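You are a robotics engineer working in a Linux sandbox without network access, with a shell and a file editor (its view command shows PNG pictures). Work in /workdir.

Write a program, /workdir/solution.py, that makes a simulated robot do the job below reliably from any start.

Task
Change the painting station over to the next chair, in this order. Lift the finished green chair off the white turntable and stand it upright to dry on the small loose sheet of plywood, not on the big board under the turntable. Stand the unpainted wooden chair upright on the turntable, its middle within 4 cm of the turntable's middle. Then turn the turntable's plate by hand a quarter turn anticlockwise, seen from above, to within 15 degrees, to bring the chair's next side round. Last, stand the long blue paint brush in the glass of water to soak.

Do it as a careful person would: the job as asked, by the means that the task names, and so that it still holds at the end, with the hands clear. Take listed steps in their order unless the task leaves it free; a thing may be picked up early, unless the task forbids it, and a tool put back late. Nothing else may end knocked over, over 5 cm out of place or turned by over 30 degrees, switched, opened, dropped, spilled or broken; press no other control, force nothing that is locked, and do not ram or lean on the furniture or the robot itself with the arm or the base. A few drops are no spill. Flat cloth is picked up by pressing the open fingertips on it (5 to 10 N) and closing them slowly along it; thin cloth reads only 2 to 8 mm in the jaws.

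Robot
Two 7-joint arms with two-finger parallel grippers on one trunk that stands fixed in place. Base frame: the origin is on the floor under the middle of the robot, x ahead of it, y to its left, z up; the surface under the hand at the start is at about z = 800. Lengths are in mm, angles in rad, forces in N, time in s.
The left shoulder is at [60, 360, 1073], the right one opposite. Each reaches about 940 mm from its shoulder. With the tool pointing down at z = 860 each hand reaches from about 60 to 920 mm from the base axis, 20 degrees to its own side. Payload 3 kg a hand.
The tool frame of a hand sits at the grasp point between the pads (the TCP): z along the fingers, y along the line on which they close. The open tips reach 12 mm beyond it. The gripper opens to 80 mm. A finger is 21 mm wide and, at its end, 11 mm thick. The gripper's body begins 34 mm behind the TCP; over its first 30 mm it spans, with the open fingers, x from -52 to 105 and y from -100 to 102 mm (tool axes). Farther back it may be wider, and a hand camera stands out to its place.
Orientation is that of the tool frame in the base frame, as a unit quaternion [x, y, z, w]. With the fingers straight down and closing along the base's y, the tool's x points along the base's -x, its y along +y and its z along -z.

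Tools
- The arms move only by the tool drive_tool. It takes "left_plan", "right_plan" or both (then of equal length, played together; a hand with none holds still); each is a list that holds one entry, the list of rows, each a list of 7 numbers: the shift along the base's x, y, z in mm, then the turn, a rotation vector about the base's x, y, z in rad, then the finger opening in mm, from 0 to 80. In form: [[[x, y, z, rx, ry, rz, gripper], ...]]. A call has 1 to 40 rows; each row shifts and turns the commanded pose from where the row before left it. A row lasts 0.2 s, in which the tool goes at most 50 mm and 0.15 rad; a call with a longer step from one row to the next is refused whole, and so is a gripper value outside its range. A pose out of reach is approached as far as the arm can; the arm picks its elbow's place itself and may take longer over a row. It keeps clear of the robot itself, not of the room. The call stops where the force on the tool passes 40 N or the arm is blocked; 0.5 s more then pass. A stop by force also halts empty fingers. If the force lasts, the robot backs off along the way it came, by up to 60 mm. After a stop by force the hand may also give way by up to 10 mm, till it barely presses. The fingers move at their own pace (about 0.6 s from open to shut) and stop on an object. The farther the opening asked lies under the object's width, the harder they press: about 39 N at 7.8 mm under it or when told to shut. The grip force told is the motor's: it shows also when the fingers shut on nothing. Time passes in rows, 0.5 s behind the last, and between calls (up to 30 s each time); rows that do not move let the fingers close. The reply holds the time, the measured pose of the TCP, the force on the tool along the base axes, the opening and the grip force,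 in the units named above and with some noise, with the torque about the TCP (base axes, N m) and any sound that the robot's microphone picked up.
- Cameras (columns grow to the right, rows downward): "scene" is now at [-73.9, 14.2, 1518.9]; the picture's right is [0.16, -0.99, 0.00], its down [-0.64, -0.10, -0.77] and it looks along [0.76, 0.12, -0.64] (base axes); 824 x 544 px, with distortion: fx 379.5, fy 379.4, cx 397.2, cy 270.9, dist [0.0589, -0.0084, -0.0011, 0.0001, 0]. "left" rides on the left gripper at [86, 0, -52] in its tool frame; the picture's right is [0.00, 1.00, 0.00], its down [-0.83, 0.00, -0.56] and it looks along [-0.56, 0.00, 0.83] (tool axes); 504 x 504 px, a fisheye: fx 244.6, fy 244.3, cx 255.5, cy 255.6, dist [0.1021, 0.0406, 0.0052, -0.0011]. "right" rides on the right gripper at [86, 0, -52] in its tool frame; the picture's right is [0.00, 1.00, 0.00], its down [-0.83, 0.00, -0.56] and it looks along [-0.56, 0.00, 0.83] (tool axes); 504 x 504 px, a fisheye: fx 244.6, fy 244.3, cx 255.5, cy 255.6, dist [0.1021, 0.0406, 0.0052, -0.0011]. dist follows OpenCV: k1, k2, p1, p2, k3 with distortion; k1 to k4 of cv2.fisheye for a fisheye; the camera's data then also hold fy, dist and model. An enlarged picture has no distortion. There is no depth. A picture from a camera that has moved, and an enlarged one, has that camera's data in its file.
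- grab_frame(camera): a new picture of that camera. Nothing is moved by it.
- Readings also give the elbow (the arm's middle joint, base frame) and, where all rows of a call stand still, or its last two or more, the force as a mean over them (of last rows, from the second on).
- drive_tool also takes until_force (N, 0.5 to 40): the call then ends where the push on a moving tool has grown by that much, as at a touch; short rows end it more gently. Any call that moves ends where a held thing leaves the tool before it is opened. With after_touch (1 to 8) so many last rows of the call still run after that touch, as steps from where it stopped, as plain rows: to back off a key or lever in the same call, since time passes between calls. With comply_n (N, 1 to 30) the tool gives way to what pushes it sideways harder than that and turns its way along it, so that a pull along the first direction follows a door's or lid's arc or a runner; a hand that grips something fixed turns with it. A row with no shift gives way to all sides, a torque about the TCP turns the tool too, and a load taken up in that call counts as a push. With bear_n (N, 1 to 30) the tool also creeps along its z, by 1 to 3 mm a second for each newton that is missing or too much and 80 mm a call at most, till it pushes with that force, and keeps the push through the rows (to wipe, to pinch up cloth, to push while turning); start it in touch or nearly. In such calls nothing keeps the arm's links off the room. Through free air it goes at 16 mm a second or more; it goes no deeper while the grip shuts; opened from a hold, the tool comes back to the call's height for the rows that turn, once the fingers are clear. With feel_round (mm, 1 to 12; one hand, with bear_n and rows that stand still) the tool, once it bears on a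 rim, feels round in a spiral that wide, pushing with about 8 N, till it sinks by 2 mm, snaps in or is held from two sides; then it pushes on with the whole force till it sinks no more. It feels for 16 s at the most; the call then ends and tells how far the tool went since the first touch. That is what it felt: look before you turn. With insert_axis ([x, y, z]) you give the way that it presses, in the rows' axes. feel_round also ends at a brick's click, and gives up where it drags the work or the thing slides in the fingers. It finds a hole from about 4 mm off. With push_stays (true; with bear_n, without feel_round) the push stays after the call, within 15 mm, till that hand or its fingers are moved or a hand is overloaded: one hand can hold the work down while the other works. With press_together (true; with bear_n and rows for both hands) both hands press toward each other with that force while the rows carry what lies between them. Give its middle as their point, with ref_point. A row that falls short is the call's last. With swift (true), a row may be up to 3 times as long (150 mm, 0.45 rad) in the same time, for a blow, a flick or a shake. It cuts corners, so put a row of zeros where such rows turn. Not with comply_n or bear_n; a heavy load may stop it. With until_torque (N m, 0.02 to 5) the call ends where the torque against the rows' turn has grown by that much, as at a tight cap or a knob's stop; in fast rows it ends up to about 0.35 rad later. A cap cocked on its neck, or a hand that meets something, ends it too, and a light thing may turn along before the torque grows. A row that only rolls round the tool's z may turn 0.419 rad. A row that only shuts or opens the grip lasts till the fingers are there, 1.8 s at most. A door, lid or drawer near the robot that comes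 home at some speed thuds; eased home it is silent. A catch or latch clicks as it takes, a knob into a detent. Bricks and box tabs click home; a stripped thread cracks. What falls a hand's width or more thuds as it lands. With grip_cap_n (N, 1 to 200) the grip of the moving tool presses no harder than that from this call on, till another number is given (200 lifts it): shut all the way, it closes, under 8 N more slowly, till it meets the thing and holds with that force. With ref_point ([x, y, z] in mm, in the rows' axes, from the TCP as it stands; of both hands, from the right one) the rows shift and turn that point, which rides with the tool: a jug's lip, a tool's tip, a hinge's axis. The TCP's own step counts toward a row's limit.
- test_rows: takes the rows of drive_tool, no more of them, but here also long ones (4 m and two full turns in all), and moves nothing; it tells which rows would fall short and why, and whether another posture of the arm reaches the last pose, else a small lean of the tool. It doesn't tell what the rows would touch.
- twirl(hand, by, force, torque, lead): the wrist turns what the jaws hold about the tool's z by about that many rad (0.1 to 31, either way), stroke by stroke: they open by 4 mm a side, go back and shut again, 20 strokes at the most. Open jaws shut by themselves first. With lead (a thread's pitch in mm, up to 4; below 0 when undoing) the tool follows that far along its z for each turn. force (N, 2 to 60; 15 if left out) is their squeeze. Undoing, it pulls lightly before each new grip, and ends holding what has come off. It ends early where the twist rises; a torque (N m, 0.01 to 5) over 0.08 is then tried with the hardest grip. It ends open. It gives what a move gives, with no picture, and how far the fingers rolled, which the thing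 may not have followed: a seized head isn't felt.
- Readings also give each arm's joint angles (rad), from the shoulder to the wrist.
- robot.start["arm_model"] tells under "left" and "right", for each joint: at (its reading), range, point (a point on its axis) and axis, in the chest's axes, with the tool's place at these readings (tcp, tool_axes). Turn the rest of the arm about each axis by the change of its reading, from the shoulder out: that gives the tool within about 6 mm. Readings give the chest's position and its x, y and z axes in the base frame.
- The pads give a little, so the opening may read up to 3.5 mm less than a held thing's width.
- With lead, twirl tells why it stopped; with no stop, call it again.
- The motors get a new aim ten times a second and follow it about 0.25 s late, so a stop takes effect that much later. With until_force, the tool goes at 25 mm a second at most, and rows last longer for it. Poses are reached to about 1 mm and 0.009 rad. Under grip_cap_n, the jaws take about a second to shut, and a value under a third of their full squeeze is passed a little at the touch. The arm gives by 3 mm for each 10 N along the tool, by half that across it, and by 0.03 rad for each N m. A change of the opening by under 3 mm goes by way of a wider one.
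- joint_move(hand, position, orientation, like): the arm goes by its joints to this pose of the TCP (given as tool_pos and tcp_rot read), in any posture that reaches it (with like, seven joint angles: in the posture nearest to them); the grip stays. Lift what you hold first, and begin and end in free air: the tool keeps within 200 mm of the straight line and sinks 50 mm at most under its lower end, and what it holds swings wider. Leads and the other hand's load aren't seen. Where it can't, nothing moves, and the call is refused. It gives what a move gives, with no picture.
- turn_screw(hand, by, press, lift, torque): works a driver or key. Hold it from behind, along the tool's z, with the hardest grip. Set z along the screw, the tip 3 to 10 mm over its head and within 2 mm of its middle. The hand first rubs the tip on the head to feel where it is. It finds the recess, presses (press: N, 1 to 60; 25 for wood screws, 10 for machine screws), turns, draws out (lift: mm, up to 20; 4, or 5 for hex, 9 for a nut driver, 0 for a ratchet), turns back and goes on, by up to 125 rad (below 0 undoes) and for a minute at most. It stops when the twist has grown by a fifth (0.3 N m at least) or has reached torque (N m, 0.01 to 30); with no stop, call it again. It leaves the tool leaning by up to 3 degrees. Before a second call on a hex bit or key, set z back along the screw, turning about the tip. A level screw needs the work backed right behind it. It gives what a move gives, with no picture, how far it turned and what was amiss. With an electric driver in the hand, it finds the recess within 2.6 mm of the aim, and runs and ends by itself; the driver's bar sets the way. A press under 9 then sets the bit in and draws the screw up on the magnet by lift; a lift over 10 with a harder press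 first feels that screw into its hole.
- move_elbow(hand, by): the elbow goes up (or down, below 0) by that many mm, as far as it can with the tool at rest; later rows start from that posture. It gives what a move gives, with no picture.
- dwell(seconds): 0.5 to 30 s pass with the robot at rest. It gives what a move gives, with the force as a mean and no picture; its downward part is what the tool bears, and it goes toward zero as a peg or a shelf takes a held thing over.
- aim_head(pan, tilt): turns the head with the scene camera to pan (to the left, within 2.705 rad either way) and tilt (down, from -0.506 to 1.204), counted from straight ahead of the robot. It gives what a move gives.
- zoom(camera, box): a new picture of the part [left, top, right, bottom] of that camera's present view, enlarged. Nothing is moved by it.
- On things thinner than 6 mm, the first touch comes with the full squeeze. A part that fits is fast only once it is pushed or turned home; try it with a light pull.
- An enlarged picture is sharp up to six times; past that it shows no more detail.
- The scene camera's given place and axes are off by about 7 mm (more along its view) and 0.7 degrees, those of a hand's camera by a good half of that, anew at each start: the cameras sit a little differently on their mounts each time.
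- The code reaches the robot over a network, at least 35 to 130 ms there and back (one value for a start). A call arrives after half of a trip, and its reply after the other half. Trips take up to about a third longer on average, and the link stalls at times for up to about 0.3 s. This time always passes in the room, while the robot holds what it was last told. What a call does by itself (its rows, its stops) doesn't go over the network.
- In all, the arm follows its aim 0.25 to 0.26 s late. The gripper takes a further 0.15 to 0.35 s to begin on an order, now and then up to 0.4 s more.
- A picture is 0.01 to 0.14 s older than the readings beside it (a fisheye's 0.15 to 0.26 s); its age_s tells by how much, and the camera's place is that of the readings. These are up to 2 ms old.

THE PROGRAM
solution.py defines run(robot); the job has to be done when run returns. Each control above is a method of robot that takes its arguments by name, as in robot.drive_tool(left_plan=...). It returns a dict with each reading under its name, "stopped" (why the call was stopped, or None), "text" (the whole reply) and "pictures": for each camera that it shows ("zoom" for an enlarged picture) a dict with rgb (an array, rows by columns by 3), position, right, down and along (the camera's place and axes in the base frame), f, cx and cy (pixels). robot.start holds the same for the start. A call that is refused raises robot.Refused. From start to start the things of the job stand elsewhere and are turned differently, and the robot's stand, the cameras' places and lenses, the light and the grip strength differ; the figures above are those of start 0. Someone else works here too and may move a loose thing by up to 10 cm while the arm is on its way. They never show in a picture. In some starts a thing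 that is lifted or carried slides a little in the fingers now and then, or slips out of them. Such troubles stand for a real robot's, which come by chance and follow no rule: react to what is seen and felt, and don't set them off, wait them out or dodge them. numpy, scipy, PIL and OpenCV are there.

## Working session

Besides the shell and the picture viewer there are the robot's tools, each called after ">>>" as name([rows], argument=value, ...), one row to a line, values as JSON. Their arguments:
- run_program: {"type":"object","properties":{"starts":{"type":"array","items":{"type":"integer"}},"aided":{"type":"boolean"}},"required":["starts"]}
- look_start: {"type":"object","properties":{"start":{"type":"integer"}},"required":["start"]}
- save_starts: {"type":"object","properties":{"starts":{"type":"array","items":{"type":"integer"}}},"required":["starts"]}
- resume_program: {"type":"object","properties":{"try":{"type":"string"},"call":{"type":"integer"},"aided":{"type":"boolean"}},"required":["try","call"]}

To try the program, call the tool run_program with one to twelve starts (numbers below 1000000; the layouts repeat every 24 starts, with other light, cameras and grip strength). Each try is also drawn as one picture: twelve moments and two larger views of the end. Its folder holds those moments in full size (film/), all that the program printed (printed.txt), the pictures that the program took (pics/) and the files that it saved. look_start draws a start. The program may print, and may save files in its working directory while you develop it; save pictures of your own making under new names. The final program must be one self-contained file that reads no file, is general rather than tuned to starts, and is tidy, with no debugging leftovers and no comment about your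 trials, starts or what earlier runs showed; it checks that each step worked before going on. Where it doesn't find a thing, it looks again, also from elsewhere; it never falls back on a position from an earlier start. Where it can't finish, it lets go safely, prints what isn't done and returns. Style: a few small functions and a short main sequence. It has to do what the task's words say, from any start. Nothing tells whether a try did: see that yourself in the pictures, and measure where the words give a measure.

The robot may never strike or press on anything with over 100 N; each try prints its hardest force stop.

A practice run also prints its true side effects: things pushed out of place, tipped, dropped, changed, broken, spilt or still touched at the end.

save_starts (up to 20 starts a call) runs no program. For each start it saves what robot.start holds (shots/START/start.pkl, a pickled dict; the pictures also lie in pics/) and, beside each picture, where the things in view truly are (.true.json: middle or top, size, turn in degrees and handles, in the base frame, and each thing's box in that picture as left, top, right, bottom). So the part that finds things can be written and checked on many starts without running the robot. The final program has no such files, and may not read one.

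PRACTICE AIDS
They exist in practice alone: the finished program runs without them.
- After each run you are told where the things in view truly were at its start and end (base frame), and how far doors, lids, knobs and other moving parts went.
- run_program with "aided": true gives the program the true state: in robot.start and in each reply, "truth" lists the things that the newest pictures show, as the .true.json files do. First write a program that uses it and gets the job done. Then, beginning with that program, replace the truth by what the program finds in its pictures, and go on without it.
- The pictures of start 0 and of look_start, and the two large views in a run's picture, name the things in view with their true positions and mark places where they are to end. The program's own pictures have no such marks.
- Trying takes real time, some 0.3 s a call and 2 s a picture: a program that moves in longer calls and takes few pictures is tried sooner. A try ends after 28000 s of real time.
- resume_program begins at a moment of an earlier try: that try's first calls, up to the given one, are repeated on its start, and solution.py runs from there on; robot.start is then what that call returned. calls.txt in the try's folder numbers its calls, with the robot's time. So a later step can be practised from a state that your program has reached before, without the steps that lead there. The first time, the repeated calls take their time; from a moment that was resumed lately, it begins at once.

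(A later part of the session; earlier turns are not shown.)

>>> run_program(starts=[240,241,242,243,244,245,246,247,248,249,250,251])

```text
start 240: the program did not end by itself; ended at 168 s after 68 calls; force stops 0; side effects: chair tipped; chair was dropped, not set down; picture: runs/038_start240/film.png
truly, at the start (base frame, mm): finished model chair middle [951.0, -306.0, 965.0], turned 132.0 degrees; plywood sheet middle [440.0, 307.0, 804.0], turned -136.0 degrees; small wooden chair middle [696.0, -368.0, 885.0], turned 50.0 degrees; turntable top [973.0, -341.0, 880.0], turned 180.0 degrees; turntable plate middle [973.0, -341.0, 872.0], turned to 0.0 degrees (shut 0.0, open 90.0); blue art brush middle [390.0, -77.0, 805.0], turned 100.0 degrees; rinsing glass middle [544.0, -203.0, 846.0], turned -10.0 degrees; lid of the green paint middle [620.0, 295.0, 845.0], turned 180.0 degrees; pot of green paint middle [620.0, 295.0, 823.0], turned 180.0 degrees; lid of the blue paint middle [700.0, 295.0, 845.0], turned 180.0 degrees; teach arm upper link middle [913.0, 108.0, 927.0], turned to -0.0 degrees (shut 0.0, open 60.0); pot of blue paint middle [700.0, 295.0, 823.0], turned 180.0 degrees; teach arm fore link middle [904.0, 82.0, 890.0], turned to 0.0 degrees (shut 0.0, open 100.0); lid of the red paint middle [780.0, 295.0, 845.0], turned 180.0 degrees; teach arm hand middle [899.0, 98.0, 838.0], turned to 0.0 degrees (shut 0.0, open 110.0); pot of red paint middle [780.0, 295.0, 823.0], turned 180.0 degrees
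truly, at the end (base frame, mm): finished model chair middle [436.0, 314.0, 894.0], turned -151.0 degrees; plywood sheet middle [440.0, 307.0, 804.0], turned -136.0 degrees; small wooden chair middle [812.0, -452.0, 837.0], turned 62.0 degrees; turntable top [973.0, -341.0, 880.0], turned 180.0 degrees; turntable plate middle [973.0, -341.0, 872.0], turned to -0.0 degrees (shut 0.0, open 90.0); blue art brush middle [390.0, -77.0, 805.0], turned 100.0 degrees; rinsing glass middle [544.0, -203.0, 846.0], turned -10.0 degrees
truly, parts that move: turntable plate turns from 0 (shut) to 90 (open) degrees: 0 at the start, 0 to 0 on the way, -0 at the end; teach arm upper link turns from 0 (shut) to 60 (open) degrees: -0 at the start, -0 to -0 on the way, -0 at the end; teach arm fore link turns from 0 (shut) to 100 (open) degrees: 0 at the start, 0 to 0 on the way, 0 at the end; teach arm hand turns from 0 (shut) to 110 (open) degrees: 0 at the start, 0 to 0 on the way, 0 at the end; teach arm swivel turns from 0 (shut) to -45 (open) degrees: -0 at the start, -0 to -0 on the way, -0 at the end
Done: stand the green chair on the plywood sheet
Trying again: the hand was stopped: stopped in row 14 (right hand): the held thing left the tool; the commanded pose is now the measured one

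start 241: the program ran to its end; ended at 456 s after 184 calls; force stops 0; side effects: none; picture: runs/038_start241/film.png
truly, at the start (base frame, mm): finished model chair middle [950.0, -290.0, 965.0], turned -37.0 degrees; plywood sheet middle [334.0, 207.0, 804.0], turned -107.0 degrees; small wooden chair middle [573.0, -474.0, 885.0], turned -31.0 degrees; turntable top [923.0, -341.0, 880.0], turned 180.0 degrees; turntable plate middle [923.0, -341.0, 872.0], turned to 0.0 degrees (shut 0.0, open 90.0); blue art brush middle [326.0, -258.0, 805.0], turned 13.0 degrees; rinsing glass middle [302.0, -147.0, 846.0], turned -19.0 degrees; teach arm upper link middle [863.0, 108.0, 927.0], turned to -0.0 degrees (shut 0.0, open 60.0); teach arm fore link middle [854.0, 82.0, 890.0], turned to 0.0 degrees (shut 0.0, open 100.0); teach arm swivel middle [887.0, 132.0, 884.0], turned to -0.0 degrees (shut 0.0, open -45.0); teach arm hand middle [849.0, 98.0, 838.0], turned to 0.0 degrees (shut 0.0, open 110.0); lid of the green paint middle [570.0, 295.0, 845.0], turned 180.0 degrees; lid of the blue paint middle [650.0, 295.0, 845.0], turned 180.0 degrees
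truly, at the end (base frame, mm): finished model chair middle [334.0, 201.0, 894.0], turned 14.0 degrees; plywood sheet middle [334.0, 207.0, 804.0], turned -107.0 degrees; small wooden chair middle [927.0, -338.0, 965.0], turned 131.0 degrees; turntable top [923.0, -341.0, 880.0], turned -91.0 degrees; turntable plate middle [923.0, -341.0, 872.0], turned to 88.8 degrees (shut 0.0, open 90.0); blue art brush middle [266.0, -158.0, 901.0], turned 18.0 degrees; rinsing glass middle [302.0, -147.0, 846.0], turned -19.0 degrees
truly, parts that move: turntable plate turns from 0 (shut) to 90 (open) degrees: 0 at the start, 0 to 88.9 on the way, 88.8 at the end; teach arm upper link turns from 0 (shut) to 60 (open) degrees: -0 at the start, -0 to -0 on the way, -0 at the end; teach arm fore link turns from 0 (shut) to 100 (open) degrees: 0 at the start, 0 to 0 on the way, 0 at the end; teach arm swivel turns from 0 (shut) to -45 (open) degrees: -0 at the start, -0 to -0 on the way, -0 at the end; teach arm hand turns from 0 (shut) to 110 (open) degrees: 0 at the start, 0 to 0 on the way, 0 at the end; turntable knob turns from -135 (shut) to 135 (open) degrees: -0 at the start, -0 to -0 on the way, -0 at the end; yellow play button slides from 0 (shut) to 1 (open) mm: -0 at the start, -0 to -0 on the way, -0 at the end; power switch turns from 0 (shut) to 28 (open) degrees: 0 at the start, 0 to 0 on the way, 0 at the end
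Done: stand the green chair on the plywood sheet
Done: stand the wooden chair on the turntable
Done: turn the plate a quarter turn
Trying again: the jaws closed to 0 mm, not on the brush
Done: stand the brush in the glass

start 242: the program ran to its end; ended at 593 s after 219 calls; force stops 0; side effects: none; picture: runs/038_start242/film.png
truly, at the start (base frame, mm): finished model chair middle [963.0, -377.0, 965.0], turned -54.0 degrees; plywood sheet middle [378.0, 128.0, 804.0], turned 115.0 degrees; small wooden chair middle [693.0, -425.0, 885.0], turned 73.0 degrees; turntable top [924.0, -391.0, 880.0], turned -180.0 degrees; turntable plate middle [924.0, -391.0, 872.0], turned to 0.0 degrees (shut 0.0, open 90.0); blue art brush middle [334.0, -444.0, 805.0], turned -10.0 degrees; rinsing glass middle [293.0, -330.0, 846.0], turned 142.0 degrees; lid of the green paint middle [570.0, 245.0, 845.0], turned 180.0 degrees
truly, at the end (base frame, mm): finished model chair middle [376.0, 139.0, 894.0], turned -125.0 degrees; plywood sheet middle [378.0, 128.0, 804.0], turned 115.0 degrees; small wooden chair middle [923.0, -387.0, 965.0], turned -108.0 degrees; turntable top [924.0, -391.0, 880.0], turned -94.0 degrees; turntable plate middle [924.0, -391.0, 872.0], turned to 86.4 degrees (shut 0.0, open 90.0); blue art brush middle [257.0, -338.0, 901.0], turned 13.0 degrees; rinsing glass middle [293.0, -330.0, 846.0], turned 142.0 degrees
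truly, parts that move: turntable plate turns from 0 (shut) to 90 (open) degrees: 0 at the start, 0 to 86.6 on the way, 86.4 at the end; teach arm upper link turns from 0 (shut) to 60 (open) degrees: -0 at the start, -0 to -0 on the way, -0 at the end; teach arm fore link turns from 0 (shut) to 100 (open) degrees: 0 at the start, 0 to 0 on the way, 0 at the end; teach arm hand turns from 0 (shut) to 110 (open) degrees: 0 at the start, 0 to 0 on the way, 0 at the end; teach arm swivel turns from 0 (shut) to -45 (open) degrees: -0 at the start, -0 to -0 on the way, -0 at the end; turntable knob turns from -135 (shut) to 135 (open) degrees: -0 at the start, -0 to -0 on the way, -0 at the end; yellow play button slides from 0 (shut) to 1 (open) mm: -0 at the start, -0 to -0 on the way, -0 at the end; power switch turns from 0 (shut) to 28 (open) degrees: 0 at the start, 0 to 0 on the way, 0 at the end
Trying again: the hand was stopped: stopped in row 25 (right hand): the held thing left the tool; the commanded pose is now the measured one
Trying again: the hand did not get round the green chair
Trying again: the hand was stopped: stopped in row 4 (right hand): the held thing left the tool; the commanded pose is now the measured one
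Done: stand the green chair on the plywood sheet
Done: stand the wooden chair on the turntable
Done: turn the plate a quarter turn
Trying again: the jaws closed to 0 mm, not on the brush
Trying again: there is no way to set the brush down
Done: stand the brush in the glass

start 243: the program ran to its end; ended at 356 s after 142 calls; force stops 0; side effects: none; picture: runs/038_start243/film.png
truly, at the start (base frame, mm): finished model chair middle [944.0, -266.0, 965.0], turned -18.0 degrees; plywood sheet middle [434.0, 94.0, 804.0], turned -23.0 degrees; small wooden chair middle [625.0, -431.0, 885.0], turned -112.0 degrees; turntable top [973.0, -341.0, 880.0], turned 180.0 degrees; turntable plate middle [973.0, -341.0, 872.0], turned to 0.0 degrees (shut 0.0, open 90.0); blue art brush middle [340.0, -281.0, 805.0], turned -55.0 degrees; rinsing glass middle [422.0, -104.0, 846.0], turned -120.0 degrees; lid of the green paint middle [620.0, 295.0, 845.0], turned 180.0 degrees; pot of green paint middle [620.0, 295.0, 823.0], turned 180.0 degrees
truly, at the end (base frame, mm): finished model chair middle [429.0, 89.0, 894.0], turned -53.0 degrees; plywood sheet middle [434.0, 94.0, 804.0], turned -23.0 degrees; small wooden chair middle [963.0, -339.0, 965.0], turned 35.0 degrees; turntable plate middle [973.0, -341.0, 872.0], turned to 88.1 degrees (shut 0.0, open 90.0); blue art brush middle [388.0, -118.0, 902.0], turned 19.0 degrees; rinsing glass middle [422.0, -104.0, 846.0], turned -120.0 degrees; teach arm fore link middle [904.0, 82.0, 890.0], turned to 0.0 degrees (shut 0.0, open 100.0); teach arm upper link middle [913.0, 108.0, 927.0], turned to -0.0 degrees (shut 0.0, open 60.0)
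truly, parts that move: turntable plate turns from 0 (shut) to 90 (open) degrees: 0 at the start, -2.2 to 88.2 on the way, 88.1 at the end; teach arm upper link turns from 0 (shut) to 60 (open) degrees: -0 at the start, -0 to -0 on the way, -0 at the end; teach arm fore link turns from 0 (shut) to 100 (open) degrees: 0 at the start, 0 to 0 on the way, 0 at the end; teach arm hand turns from 0 (shut) to 110 (open) degrees: 0 at the start, 0 to 0 on the way, 0 at the end; teach arm swivel turns from 0 (shut) to -45 (open) degrees: -0 at the start, -0 to -0 on the way, -0 at the end; turntable knob turns from -135 (shut) to 135 (open) degrees: -0 at the start, -0 to -0 on the way, -0 at the end; yellow play button slides from 0 (shut) to 1 (open) mm: -0 at the start, -0 to -0 on the way, -0 at the end
Done: stand the green chair on the plywood sheet
Trying again: the wooden chair has slipped out
Done: stand the wooden chair on the turntable
Done: turn the plate a quarter turn
Done: stand the brush in the glass

start 244: the program ran to its end; ended at 253 s after 112 calls; force stops 0; side effects: none; picture: runs/038_start244/film.png
truly, at the start (base frame, mm): finished model chair middle [939.0, -349.0, 965.0], turned -129.0 degrees; plywood sheet middle [451.0, 142.0, 804.0], turned -97.0 degrees; small wooden chair middle [772.0, -488.0, 885.0], turned -123.0 degrees; turntable top [974.0, -391.0, 880.0], turned -180.0 degrees; turntable plate middle [974.0, -391.0, 872.0], turned to 0.0 degrees (shut 0.0, open 90.0); blue art brush middle [527.0, -222.0, 805.0], turned 129.0 degrees; rinsing glass middle [332.0, -44.0, 846.0], turned 160.0 degrees; lid of the green paint middle [620.0, 245.0, 845.0], turned 180.0 degrees; pot of green paint middle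 [620.0, 245.0, 823.0], turned 180.0 degrees; lid of the blue paint middle [700.0, 245.0, 845.0], turned 180.0 degrees
truly, at the end (base frame, mm): finished model chair middle [449.0, 136.0, 894.0], turned -22.0 degrees; plywood sheet middle [451.0, 142.0, 804.0], turned -97.0 degrees; small wooden chair middle [973.0, -391.0, 965.0], turned 47.0 degrees; turntable plate middle [974.0, -391.0, 872.0], turned to 88.0 degrees (shut 0.0, open 90.0); blue art brush middle [297.0, -32.0, 901.0], turned -19.0 degrees; rinsing glass middle [332.0, -44.0, 846.0], turned 161.0 degrees
truly, parts that move: turntable plate turns from 0 (shut) to 90 (open) degrees: 0 at the start, 0 to 88.1 on the way, 88 at the end; teach arm upper link turns from 0 (shut) to 60 (open) degrees: -0 at the start, -0 to -0 on the way, -0 at the end; teach arm fore link turns from 0 (shut) to 100 (open) degrees: 0 at the start, 0 to 0 on the way, 0 at the end; teach arm hand turns from 0 (shut) to 110 (open) degrees: 0 at the start, 0 to 0 on the way, 0 at the end; teach arm swivel turns from 0 (shut) to -45 (open) degrees: -0 at the start, -0 to -0 on the way, -0 at the end; turntable knob turns from -135 (shut) to 135 (open) degrees: -0 at the start, -0 to -0 on the way, -0 at the end
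Done: stand the green chair on the plywood sheet
Done: stand the wooden chair on the turntable
Done: turn the plate a quarter turn
Done: stand the brush in the glass

start 245: the program ran to its end; ended at 397 s after 167 calls; force stops 0; side effects: none; picture: runs/038_start245/film.png
truly, at the start (base frame, mm): finished model chair middle [993.0, -361.0, 965.0], turned -79.0 degrees; plywood sheet middle [475.0, 21.0, 804.0], turned -23.0 degrees; small wooden chair middle [612.0, -523.0, 885.0], turned 145.0 degrees; turntable top [924.0, -391.0, 880.0], turned -180.0 degrees; turntable plate middle [924.0, -391.0, 872.0], turned to 0.0 degrees (shut 0.0, open 90.0); blue art brush middle [416.0, -476.0, 805.0], turned 127.0 degrees; rinsing glass middle [502.0, -245.0, 846.0], turned -108.0 degrees; lid of the green paint middle [570.0, 245.0, 845.0], turned 180.0 degrees; lid of the blue paint middle [650.0, 245.0, 845.0], turned 180.0 degrees; pot of green paint middle [570.0, 245.0, 823.0], turned 180.0 degrees; teach arm upper link middle [863.0, 58.0, 927.0], turned to -0.0 degrees (shut 0.0, open 60.0); teach arm fore link middle [854.0, 33.0, 890.0], turned to 0.0 degrees (shut 0.0, open 100.0); pot of blue paint middle [650.0, 245.0, 823.0], turned 180.0 degrees; lid of the red paint middle [730.0, 245.0, 845.0], turned 180.0 degrees; teach arm hand middle [849.0, 49.0, 838.0], turned to 0.0 degrees (shut 0.0, open 110.0); pot of red paint middle [730.0, 245.0, 823.0], turned 180.0 degrees
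truly, at the end (base frame, mm): finished model chair middle [474.0, 28.0, 894.0], turned -158.0 degrees; plywood sheet middle [475.0, 21.0, 804.0], turned -23.0 degrees; small wooden chair middle [923.0, -389.0, 965.0], turned -95.0 degrees; turntable top [924.0, -391.0, 880.0], turned -95.0 degrees; turntable plate middle [924.0, -391.0, 872.0], turned to 85.1 degrees (shut 0.0, open 90.0); blue art brush middle [484.0, -277.0, 902.0], turned 61.0 degrees; rinsing glass middle [502.0, -245.0, 846.0], turned -108.0 degrees; teach arm upper link middle [863.0, 58.0, 927.0], turned to -0.0 degrees (shut 0.0, open 60.0); teach arm fore link middle [854.0, 33.0, 890.0], turned to 0.0 degrees (shut 0.0, open 100.0); teach arm hand middle [849.0, 49.0, 838.0], turned to 0.0 degrees (shut 0.0, open 110.0); teach arm swivel middle [887.0, 83.0, 884.0], turned to -0.0 degrees (shut 0.0, open -45.0); lid of the green paint middle [570.0, 245.0, 845.0], turned 180.0 degrees; yellow signal wire middle [919.0, 42.0, 868.0]; lid of the blue paint middle [650.0, 245.0, 845.0], turned 180.0 degrees; green signal wire middle [923.0, 48.0, 863.0]
truly, parts that move: turntable plate turns from 0 (shut) to 90 (open) degrees: 0 at the start, -0.3 to 85.2 on the way, 85.1 at the end; teach arm upper link turns from 0 (shut) to 60 (open) degrees: -0 at the start, -0 to -0 on the way, -0 at the end; teach arm fore link turns from 0 (shut) to 100 (open) degrees: 0 at the start, 0 to 0 on the way, 0 at the end; teach arm hand turns from 0 (shut) to 110 (open) degrees: 0 at the start, 0 to 0 on the way, 0 at the end; teach arm swivel turns from 0 (shut) to -45 (open) degrees: -0 at the start, -0 to -0 on the way, -0 at the end; turntable knob turns from -135 (shut) to 135 (open) degrees: -0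 at the start, -0 to -0 on the way, -0 at the end; yellow play button slides from 0 (shut) to 1 (open) mm: -0 at the start, -0 to -0 on the way, -0 at the end; power switch turns from 0 (shut) to 28 (open) degrees: 0 at the start, 0 to 0 on the way, 0 at the end
Done: stand the green chair on the plywood sheet
Done: stand the wooden chair on the turntable
Done: turn the plate a quarter turn
Done: stand the brush in the glass

start 246: the program ran to its end; ended at 283 s after 117 calls; force stops 0; side effects: none; picture: runs/038_start246/film.png
truly, at the start (base frame, mm): finished model chair middle [999.0, -313.0, 965.0], turned -126.0 degrees; plywood sheet middle [325.0, 188.0, 804.0], turned -80.0 degrees; small wooden chair middle [673.0, -392.0, 885.0], turned -16.0 degrees; turntable top [923.0, -341.0, 880.0], turned 180.0 degrees; turntable plate middle [923.0, -341.0, 872.0], turned to 0.0 degrees (shut 0.0, open 90.0); blue art brush middle [313.0, -172.0, 805.0], turned -149.0 degrees; rinsing glass middle [463.0, -321.0, 846.0], turned -118.0 degrees; teach arm upper link middle [863.0, 108.0, 927.0], turned to -0.0 degrees (shut 0.0, open 60.0); teach arm fore link middle [854.0, 82.0, 890.0], turned to 0.0 degrees (shut 0.0, open 100.0); teach arm hand middle [849.0, 98.0, 838.0], turned to 0.0 degrees (shut 0.0, open 110.0); lid of the green paint middle [570.0, 295.0, 845.0], turned 180.0 degrees; teach arm swivel middle [887.0, 132.0, 884.0], turned to -0.0 degrees (shut 0.0, open -45.0); lid of the blue paint middle [650.0, 295.0, 845.0], turned 180.0 degrees; pot of green paint middle [570.0, 295.0, 823.0], turned 180.0 degrees; pot of blue paint middle [650.0, 295.0, 823.0], turned 180.0 degrees; lid of the red paint middle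 [730.0, 295.0, 845.0], turned 180.0 degrees
truly, at the end (base frame, mm): finished model chair middle [319.0, 184.0, 894.0], turned -64.0 degrees; plywood sheet middle [325.0, 188.0, 804.0], turned -80.0 degrees; small wooden chair middle [925.0, -343.0, 965.0], turned 140.0 degrees; turntable top [923.0, -341.0, 880.0], turned -89.0 degrees; turntable plate middle [923.0, -341.0, 872.0], turned to 90.8 degrees (shut 0.0, open 90.0); blue art brush middle [426.0, -323.0, 902.0], turned 0.0 degrees; rinsing glass middle [463.0, -321.0, 846.0], turned -118.0 degrees
truly, parts that move: turntable plate turns from 0 (shut) to 90 (open) degrees: 0 at the start, 0 to 91 on the way, 90.8 at the end; teach arm upper link turns from 0 (shut) to 60 (open) degrees: -0 at the start, -0 to -0 on the way, -0 at the end; teach arm fore link turns from 0 (shut) to 100 (open) degrees: 0 at the start, 0 to 0 on the way, 0 at the end; teach arm hand turns from 0 (shut) to 110 (open) degrees: 0 at the start, 0 to 0 on the way, 0 at the end; teach arm swivel turns from 0 (shut) to -45 (open) degrees: -0 at the start, -0 to -0 on the way, -0 at the end; turntable knob turns from -135 (shut) to 135 (open) degrees: -0 at the start, -0 to -0 on the way, -0 at the end
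Done: stand the green chair on the plywood sheet
Done: stand the wooden chair on the turntable
Done: turn the plate a quarter turn
Done: stand the brush in the glass

start 247: the program ran to its end; ended at 315 s after 130 calls; force stops 0; side effects: none; picture: runs/038_start247/film.png
truly, at the start (base frame, mm): finished model chair middle [1000.0, -316.0, 965.0], turned -114.0 degrees; plywood sheet middle [325.0, 71.0, 804.0], turned 112.0 degrees; small wooden chair middle [749.0, -451.0, 885.0], turned 105.0 degrees; turntable top [924.0, -341.0, 880.0], turned -180.0 degrees; turntable plate middle [924.0, -341.0, 872.0], turned to 0.0 degrees (shut 0.0, open 90.0); blue art brush middle [327.0, -149.0, 805.0], turned 149.0 degrees; rinsing glass middle [500.0, -272.0, 846.0], turned 100.0 degrees; teach arm upper link middle [863.0, 108.0, 927.0], turned to -0.0 degrees (shut 0.0, open 60.0); lid of the green paint middle [570.0, 295.0, 845.0], turned 180.0 degrees; teach arm fore link middle [854.0, 83.0, 890.0], turned to 0.0 degrees (shut 0.0, open 100.0); lid of the blue paint middle [650.0, 295.0, 845.0], turned 180.0 degrees; pot of green paint middle [570.0, 295.0, 823.0], turned 180.0 degrees
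truly, at the end (base frame, mm): finished model chair middle [318.0, 73.0, 894.0], turned -97.0 degrees; plywood sheet middle [325.0, 71.0, 804.0], turned 112.0 degrees; small wooden chair middle [922.0, -339.0, 965.0], turned -105.0 degrees; turntable top [924.0, -341.0, 880.0], turned -90.0 degrees; turntable plate middle [924.0, -341.0, 872.0], turned to 89.9 degrees (shut 0.0, open 90.0); blue art brush middle [472.0, -247.0, 902.0], turned -40.0 degrees; rinsing glass middle [500.0, -272.0, 846.0], turned 100.0 degrees
truly, parts that move: turntable plate turns from 0 (shut) to 90 (open) degrees: 0 at the start, 0 to 89.9 on the way, 89.9 at the end; teach arm upper link turns from 0 (shut) to 60 (open) degrees: -0 at the start, -0 to -0 on the way, -0 at the end; teach arm fore link turns from 0 (shut) to 100 (open) degrees: 0 at the start, 0 to 0 on the way, 0 at the end; teach arm hand turns from 0 (shut) to 110 (open) degrees: 0 at the start, 0 to 0 on the way, 0 at the end; teach arm swivel turns from 0 (shut) to -45 (open) degrees: -0 at the start, -0 to -0 on the way, -0 at the end; turntable knob turns from -135 (shut) to 135 (open) degrees: -0 at the start, -0 to -0 on the way, -0 at the end; yellow play button slides from 0 (shut) to 1 (open) mm: -0 at the start, -0 to -0 on the way, -0 at the end; power switch turns from 0 (shut) to 28 (open) degrees: 0 at the start, 0 to 0 on the way, 0 at the end
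Done: stand the green chair on the plywood sheet
Done: stand the wooden chair on the turntable
Done: turn the plate a quarter turn
Done: stand the brush in the glass

start 248: the program ran to its end; ended at 324 s after 133 calls; force stops 0; side effects: none; picture: runs/038_start248/film.png
truly, at the start (base frame, mm): finished model chair middle [941.0, -296.0, 965.0], turned -106.0 degrees; plywood sheet middle [348.0, 219.0, 804.0], turned 98.0 degrees; small wooden chair middle [606.0, -438.0, 885.0], turned 82.0 degrees; turntable top [874.0, -341.0, 880.0], turned -180.0 degrees; turntable plate middle [874.0, -341.0, 872.0], turned to 0.0 degrees (shut 0.0, open 90.0); blue art brush middle [421.0, -382.0, 805.0], turned 106.0 degrees; rinsing glass middle [369.0, -178.0, 846.0], turned -147.0 degrees; teach arm upper link middle [813.0, 108.0, 927.0], turned to -0.0 degrees (shut 0.0, open 60.0); lid of the green paint middle [520.0, 295.0, 845.0], turned 180.0 degrees; teach arm fore link middle [804.0, 83.0, 890.0], turned to 0.0 degrees (shut 0.0, open 100.0); lid of the blue paint middle [600.0, 295.0, 845.0], turned 180.0 degrees; pot of green paint middle [520.0, 295.0, 823.0], turned 180.0 degrees; pot of blue paint middle [600.0, 295.0, 823.0], turned 180.0 degrees; teach arm hand middle [799.0, 99.0, 838.0], turned to 0.0 degrees (shut 0.0, open 110.0); lid of the red paint middle [680.0, 295.0, 845.0], turned 180.0 degrees; teach arm swivel middle [837.0, 133.0, 884.0], turned to -0.0 degrees (shut 0.0, open -45.0)
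truly, at the end (base frame, mm): finished model chair middle [349.0, 212.0, 894.0], turned 24.0 degrees; plywood sheet middle [348.0, 219.0, 804.0], turned 98.0 degrees; small wooden chair middle [874.0, -339.0, 965.0], turned -125.0 degrees; turntable top [874.0, -341.0, 880.0], turned -93.0 degrees; turntable plate middle [874.0, -341.0, 872.0], turned to 86.8 degrees (shut 0.0, open 90.0); blue art brush middle [331.0, -182.0, 901.0], turned 4.0 degrees; rinsing glass middle [369.0, -178.0, 846.0], turned -147.0 degrees; teach arm fore link middle [804.0, 83.0, 890.0], turned to 0.0 degrees (shut 0.0, open 100.0); teach arm upper link middle [813.0, 108.0, 927.0], turned to -0.0 degrees (shut 0.0, open 60.0)
truly, parts that move: turntable plate turns from 0 (shut) to 90 (open) degrees: 0 at the start, -0.1 to 86.9 on the way, 86.8 at the end; teach arm upper link turns from 0 (shut) to 60 (open) degrees: -0 at the start, -0 to -0 on the way, -0 at the end; teach arm fore link turns from 0 (shut) to 100 (open) degrees: 0 at the start, 0 to 0 on the way, 0 at the end; teach arm hand turns from 0 (shut) to 110 (open) degrees: 0 at the start, 0 to 0 on the way, 0 at the end; teach arm swivel turns from 0 (shut) to -45 (open) degrees: -0 at the start, -0 to -0 on the way, -0 at the end; turntable knob turns from -135 (shut) to 135 (open) degrees: -0 at the start, -0 to -0 on the way, -0 at the end; yellow play button slides from 0 (shut) to 1 (open) mm: -0 at the start, -0 to -0 on the way, -0 at the end; power switch turns from 0 (shut) to 28 (open) degrees: 0 at the start, 0 to 0 on the way, 0 at the end
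Done: stand the green chair on the plywood sheet
Done: stand the wooden chair on the turntable
Done: turn the plate a quarter turn
Trying again: the jaws closed to 0 mm, not on the brush
Done: stand the brush in the glass

start 249: the program ran to its end; ended at 272 s after 114 calls; force stops 0; side effects: none; picture: runs/038_start249/film.png
truly, at the start (base frame, mm): finished model chair middle [813.0, -339.0, 965.0], turned 93.0 degrees; plywood sheet middle [359.0, 195.0, 804.0], turned 170.0 degrees; small wooden chair middle [551.0, -443.0, 885.0], turned -120.0 degrees; turntable plate middle [873.0, -341.0, 872.0], turned to 0.0 degrees (shut 0.0, open 90.0); blue art brush middle [390.0, -191.0, 805.0], turned -94.0 degrees; rinsing glass middle [235.0, -76.0, 846.0], turned 8.0 degrees; teach arm upper link middle [813.0, 108.0, 927.0], turned to -0.0 degrees (shut 0.0, open 60.0); teach arm fore link middle [804.0, 82.0, 890.0], turned to 0.0 degrees (shut 0.0, open 100.0); teach arm swivel middle [837.0, 132.0, 884.0], turned to -0.0 degrees (shut 0.0, open -45.0); teach arm hand middle [799.0, 98.0, 838.0], turned to 0.0 degrees (shut 0.0, open 110.0); lid of the blue paint middle [600.0, 295.0, 845.0], turned 180.0 degrees; lid of the green paint middle [520.0, 295.0, 845.0], turned 180.0 degrees; lid of the red paint middle [680.0, 295.0, 845.0], turned 180.0 degrees; pot of blue paint middle [600.0, 295.0, 823.0], turned 180.0 degrees; pot of green paint middle [520.0, 295.0, 823.0], turned 180.0 degrees; stirring stick middle [730.0, 245.0, 802.0], turned -4.0 degrees
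truly, at the end (base frame, mm): finished model chair middle [362.0, 202.0, 894.0], turned 156.0 degrees; plywood sheet middle [359.0, 195.0, 804.0], turned 170.0 degrees; small wooden chair middle [871.0, -341.0, 965.0], turned 16.0 degrees; turntable plate middle [873.0, -341.0, 872.0], turned to 87.9 degrees (shut 0.0, open 90.0); blue art brush middle [197.0, -80.0, 901.0], turned 2.0 degrees; rinsing glass middle [235.0, -76.0, 846.0], turned 8.0 degrees
truly, parts that move: turntable plate turns from 0 (shut) to 90 (open) degrees: 0 at the start, 0 to 87.9 on the way, 87.9 at the end; teach arm upper link turns from 0 (shut) to 60 (open) degrees: -0 at the start, -0 to -0 on the way, -0 at the end; teach arm fore link turns from 0 (shut) to 100 (open) degrees: 0 at the start, 0 to 0 on the way, 0 at the end; teach arm swivel turns from 0 (shut) to -45 (open) degrees: -0 at the start, -0 to -0 on the way, -0 at the end; teach arm hand turns from 0 (shut) to 110 (open) degrees: 0 at the start, 0 to 0 on the way, 0 at the end; turntable knob turns from -135 (shut) to 135 (open) degrees: -0 at the start, -0 to -0 on the way, -0 at the end; yellow play button slides from 0 (shut) to 1 (open) mm: -0 at the start, -0 to -0 on the way, -0 at the end; power switch turns from 0 (shut) to 28 (open) degrees: 0 at the start, 0 to 0 on the way, 0 at the end
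Done: stand the green chair on the plywood sheet
Done: stand the wooden chair on the turntable
Done: turn the plate a quarter turn
Done: stand the brush in the glass

start 250: the program ran to its end; ended at 422 s after 171 calls; force stops 0; side effects: none; picture: runs/038_start250/film.png
truly, at the start (base frame, mm): finished model chair middle [579.0, -1119.0, 965.0], turned -101.0 degrees; plywood sheet middle [540.0, -460.0, 804.0], turned -141.0 degrees; small wooden chair middle [297.0, -944.0, 885.0], turned 49.0 degrees; turntable top [518.0, -1071.0, 880.0], turned 135.0 degrees; turntable plate middle [518.0, -1071.0, 872.0], turned to 0.0 degrees (shut 0.0, open 90.0); blue art brush middle [135.0, -671.0, 805.0], turned 108.0 degrees; rinsing glass middle [320.0, -634.0, 846.0], turned -164.0 degrees
truly, at the end (base frame, mm): finished model chair middle [536.0, -457.0, 894.0], turned -125.0 degrees; plywood sheet middle [540.0, -460.0, 804.0], turned -141.0 degrees; small wooden chair middle [518.0, -1068.0, 965.0], turned -138.0 degrees; turntable top [518.0, -1071.0, 880.0], turned -136.0 degrees; turntable plate middle [518.0, -1071.0, 872.0], turned to 89.4 degrees (shut 0.0, open 90.0); blue art brush middle [328.0, -598.0, 902.0], turned -99.0 degrees; rinsing glass middle [320.0, -634.0, 846.0], turned -164.0 degrees; model table middle [909.0, -237.0, 850.0], turned 127.0 degrees; lid of the green paint middle [718.0, -371.0, 845.0], turned 135.0 degrees; lid of the blue paint middle [774.0, -428.0, 845.0], turned 135.0 degrees; pot of green paint middle [718.0, -371.0, 823.0], turned 135.0 degrees; pot of blue paint middle [774.0, -428.0, 823.0], turned 135.0 degrees; lid of the red paint middle [831.0, -484.0, 845.0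], turned 135.0 degrees; model stool middle [1004.0, -382.0, 837.0], turned 147.0 degrees; red art brush middle [877.0, -431.0, 805.0], turned -42.0 degrees; pot of red paint middle [831.0, -484.0, 823.0], turned 135.0 degrees
truly, parts that move: turntable plate turns from 0 (shut) to 90 (open) degrees: 0 at the start, -0.1 to 89.4 on the way, 89.4 at the end; teach arm upper link turns from 0 (shut) to 60 (open) degrees: -0 at the start, -0 to -0 on the way, -0 at the end; teach arm fore link turns from 0 (shut) to 100 (open) degrees: 0 at the start, 0 to 0 on the way, 0 at the end; teach arm hand turns from 0 (shut) to 110 (open) degrees: 0 at the start, 0 to 0 on the way, 0 at the end; teach arm swivel turns from 0 (shut) to -45 (open) degrees: -0 at the start, -0 to -0 on the way, -0 at the end; turntable knob turns from -135 (shut) to 135 (open) degrees: -0 at the start, -0 to -0 on the way, -0 at the end; yellow play button slides from 0 (shut) to 1 (open) mm: -0 at the start, -0 to -0 on the way, -0 at the end; power switch turns from 0 (shut) to 28 (open) degrees: 0 at the start, 0 to 0 on the way, 0 at the end
Done: stand the green chair on the plywood sheet
Done: stand the wooden chair on the turntable
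Done: turn the plate a quarter turn
Gave up: the brush was not found. Not done: stand the brush in the glass

start 251: the program ran to its end; ended at 296 s after 127 calls; force stops 0; side effects: none; picture: runs/038_start251/film.png
truly, at the start (base frame, mm): finished model chair middle [818.0, -353.0, 965.0], turned -128.0 degrees; plywood sheet middle [329.0, 203.0, 804.0], turned -163.0 degrees; small wooden chair middle [647.0, -368.0, 885.0], turned -99.0 degrees; turntable top [874.0, -341.0, 880.0], turned 180.0 degrees; turntable plate middle [874.0, -341.0, 872.0], turned to -0.0 degrees (shut 0.0, open 90.0); blue art brush middle [409.0, -238.0, 805.0], turned -13.0 degrees; rinsing glass middle [232.0, -136.0, 846.0], turned -93.0 degrees; teach arm upper link middle [813.0, 108.0, 927.0], turned to -0.0 degrees (shut 0.0, open 60.0); teach arm fore link middle [804.0, 83.0, 890.0], turned to 0.0 degrees (shut 0.0, open 100.0); teach arm swivel middle [837.0, 133.0, 884.0], turned to -0.0 degrees (shut 0.0, open -45.0); teach arm hand middle [799.0, 99.0, 838.0], turned to 0.0 degrees (shut 0.0, open 110.0); lid of the blue paint middle [600.0, 295.0, 845.0], turned 180.0 degrees; lid of the green paint middle [520.0, 295.0, 845.0], turned 180.0 degrees; lid of the red paint middle [680.0, 295.0, 845.0], turned 180.0 degrees; pot of blue paint middle [600.0, 295.0, 823.0], turned 180.0 degrees; sleeved lead middle [876.0, 120.0, 853.0]
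truly, at the end (base frame, mm): finished model chair middle [323.0, 199.0, 894.0], turned -42.0 degrees; plywood sheet middle [329.0, 203.0, 804.0], turned -163.0 degrees; small wooden chair middle [872.0, -341.0, 965.0], turned 1.0 degrees; turntable top [874.0, -341.0, 880.0], turned -92.0 degrees; turntable plate middle [874.0, -341.0, 872.0], turned to 88.4 degrees (shut 0.0, open 90.0); blue art brush middle [196.0, -126.0, 901.0], turned -17.0 degrees; rinsing glass middle [232.0, -136.0, 846.0], turned -93.0 degrees
truly, parts that move: turntable plate turns from 0 (shut) to 90 (open) degrees: -0 at the start, -0 to 88.4 on the way, 88.4 at the end; teach arm upper link turns from 0 (shut) to 60 (open) degrees: -0 at the start, -0 to -0 on the way, -0 at the end; teach arm fore link turns from 0 (shut) to 100 (open) degrees: 0 at the start, 0 to 0 on the way, 0 at the end; teach arm swivel turns from 0 (shut) to -45 (open) degrees: -0 at the start, -0 to -0 on the way, -0 at the end; teach arm hand turns from 0 (shut) to 110 (open) degrees: 0 at the start, 0 to 0 on the way, 0 at the end
Done: stand the green chair on the plywood sheet
Done: stand the wooden chair on the turntable
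Done: turn the plate a quarter turn
Trying again: the jaws closed to 0 mm, not on the brush
Done: stand the brush in the glass
```

```bash
cd /workdir; ls runs | tail -15; ls runs/038_start240; tail -30 runs/038_start240/printed.txt; tail -40 runs/038_start240/log.txt | cut -c1-220
```

```text
037_start237
037_start238
037_start239
038_start240
038_start241
038_start242
038_start243
038_start244
038_start245
038_start246
038_start247
038_start248
038_start249
038_start250
038_start251
calls.txt
film
film.png
log.txt
pics
printed.txt
solution.py
view00.pkl
view01.pkl
view02.pkl
view03.pkl
view04.pkl
view05.pkl
view06.pkl
view07.pkl
view08.pkl
view09.pkl
view10.pkl
view11.pkl
view12.pkl
view13.pkl
view14.pkl
view15.pkl
view16.pkl
Done: stand the green chair on the plywood sheet
Trying again: the hand was stopped: stopped in row 14 (right hand): the held thing left the tool; the commanded pose is now the measured one
[ 354] hold green chair shift 2.1 [435.5 311.1 952.9] yaw -150.4 tilt 0.1 assumed [434.8 311.4 953.7] yaw -151.0 tilt 0.4
[ 354] track plywood sheet True 0.77 [441.  309.2 800. ] yaw 44.2 tilt 0.0
[ 356]   #40 drive r t 113.2 [451.3 288.8 930.2] F [-0.4  0.4 -1.1] w 68.9   
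[ 357]   #41 drive r t 115.4 [449.9 288.2 901.1] F [ 1.3 -1.  -1.2] w 68.9 {'until_force': 3}  
[ 362]   #42 drive r t 121.3 [450.1 288.1 871. ] F [-0.3  0.7  0.1] w 68.9 {'until_force': 2.2} stopped in row 27 (right hand): the force on the tool changed by as much as was asked; the commanded pose now  
[ 365] #44 VIEW 11 q [0.65, 0.84, 0.4, 1.5, 0.31, 0.65, -1.4]
[ 365] likeness 0.95 px 16654
[ 366] hold green chair shift 2.1 [437.4 313.9 893.4] yaw -150.9 tilt 0.2 assumed [436.8 314.2 894.3] yaw -151.6 tilt 0.2
[ 368]   #45 drive r t 124.9 [450.2 288.1 871. ] F [-0.1  0.5 -0.1] w 79.9   
[ 369]   #46 drive r t 126.9 [466.  256.4 931.2] F [0.3 0.4 0.4] w 79.9   
[ 370]   #47 drive r t 128.7 [ 467.5  256.5 1086.6] F [ 0.7 -0.5 -0.8] w 79.9   
[ 370] put ok
[ 372]   #48 joint r t 130.6 [ 464.2  272.9 1142.6] F [-0.1  0.  -0.1] w 79.9   
[ 376] #50 VIEW 12 q [0.9, 0.7, 0.13, 0.88, 0.04, 1.5, -1.1]
[ 381] search green chair 150 0.79 [439.7 314.4 894. ] yaw -151.9 tilt 0.0
[ 382] track plywood sheet True 0.87 [444.8 307.2 800. ] yaw 44.3 tilt 0.0
[ 382] SAY Done: stand the green chair on the plywood sheet
[ 399] PLAN wooden chair to turntable (np.int64(147), 67, array([  0. , -36.8, 127.9]), 'z', [0.69, -0.6, -0.41])
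[ 402]   #51 joint r t 140.3 [ 703.3  -62.9 1139.3] F [-0.2 -1.   0.7] w 79.9   
[ 404]   #52 joint r t 142.9 [ 675.2 -349.7 1097.9] F [ 0.   1.1 -0.6] w 79.9   
[ 407] #54 VIEW 13 q [0.33, 0.01, -0.18, 2.21, -1.62, 0.76, -1.05]
[ 408] track wooden chair True 0.83 [ 698.2 -366.7  885. ] yaw 49.2 tilt 0.0
[ 410]   #55 drive r t 147.4 [ 675.9 -349.7  955.7] F [ 0.3 -0.2  0.4] w 79.9   
[ 413] #57 VIEW 14 q [0.32, 0.27, -0.17, 2.22, -1.86, 0.79, -0.68]
[ 413] track wooden chair True 0.77 [ 698.4 -366.8  885. ] yaw 48.6 tilt 0.0
[ 416]   #58 drive r t 153.1 [ 726.6 -391.4  929.6] F [ 0.4 -0.9 -0.6] w 79.9 {'until_force': 3}  
[ 418]   #59 drive r t 155.2 [ 727.1 -391.   929.7] F [0.9 0.5 0.3] w 66.7   
[ 421] #61 VIEW 15 q [0.25, 0.44, -0.2, 2.03, -1.92, 0.7, -0.66]
[ 421] pick ok
[ 426]   #62 drive r t 160.5 [ 726.9 -390.6 1063.4] F [-0.1 -0.1  0. ] w 0.1  stopped in row 14 (right hand): the held thing left the tool; the commanded pose is now the measured one 
[ 426] put RAISED Failed('the hand was stopped: stopped in row 14 (right hand): the held thing left the tool; the commanded pose is now the measured one')
[ 426] SAY Trying again: the hand was stopped: stopped in row 14 (right hand): the held thing left the tool; the commanded pose is now the measured one
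[ 427]   #63 drive r t 161.5 [ 727.6 -390.3 1097.6] F [1.3 0.4 0.2] w 0.1   
[ 428]   #64 drive r t 163.8 [ 727.6 -390.4 1097.5] F [-0.7 -0.3 -0.8] w 80.1   
[ 432]   #65 joint r t 165.4 [ 656.8 -301.9 1228.3] F [ 0.  -0.8  0.7] w 80.1   
[ 433]   #66 joint r t 166.9 [ 623.1 -225.1 1123.1] F [ 0.3 -0.5 -0.1] w 80.1   
[ 436] #68 VIEW 16 q [0.44, 0.04, 0.02, 2.01, -0.92, 1.22, -1.24]
[ 494] search wooden chair 150 0.90 [ 817.4 -451.8  839.5] yaw 61.8 tilt 83.8
[ 495] track glass True 1.16 [ 546.3 -203.8  800. ] yaw 0.0 tilt 0.0
[ 526] PLAN wooden chair None
```

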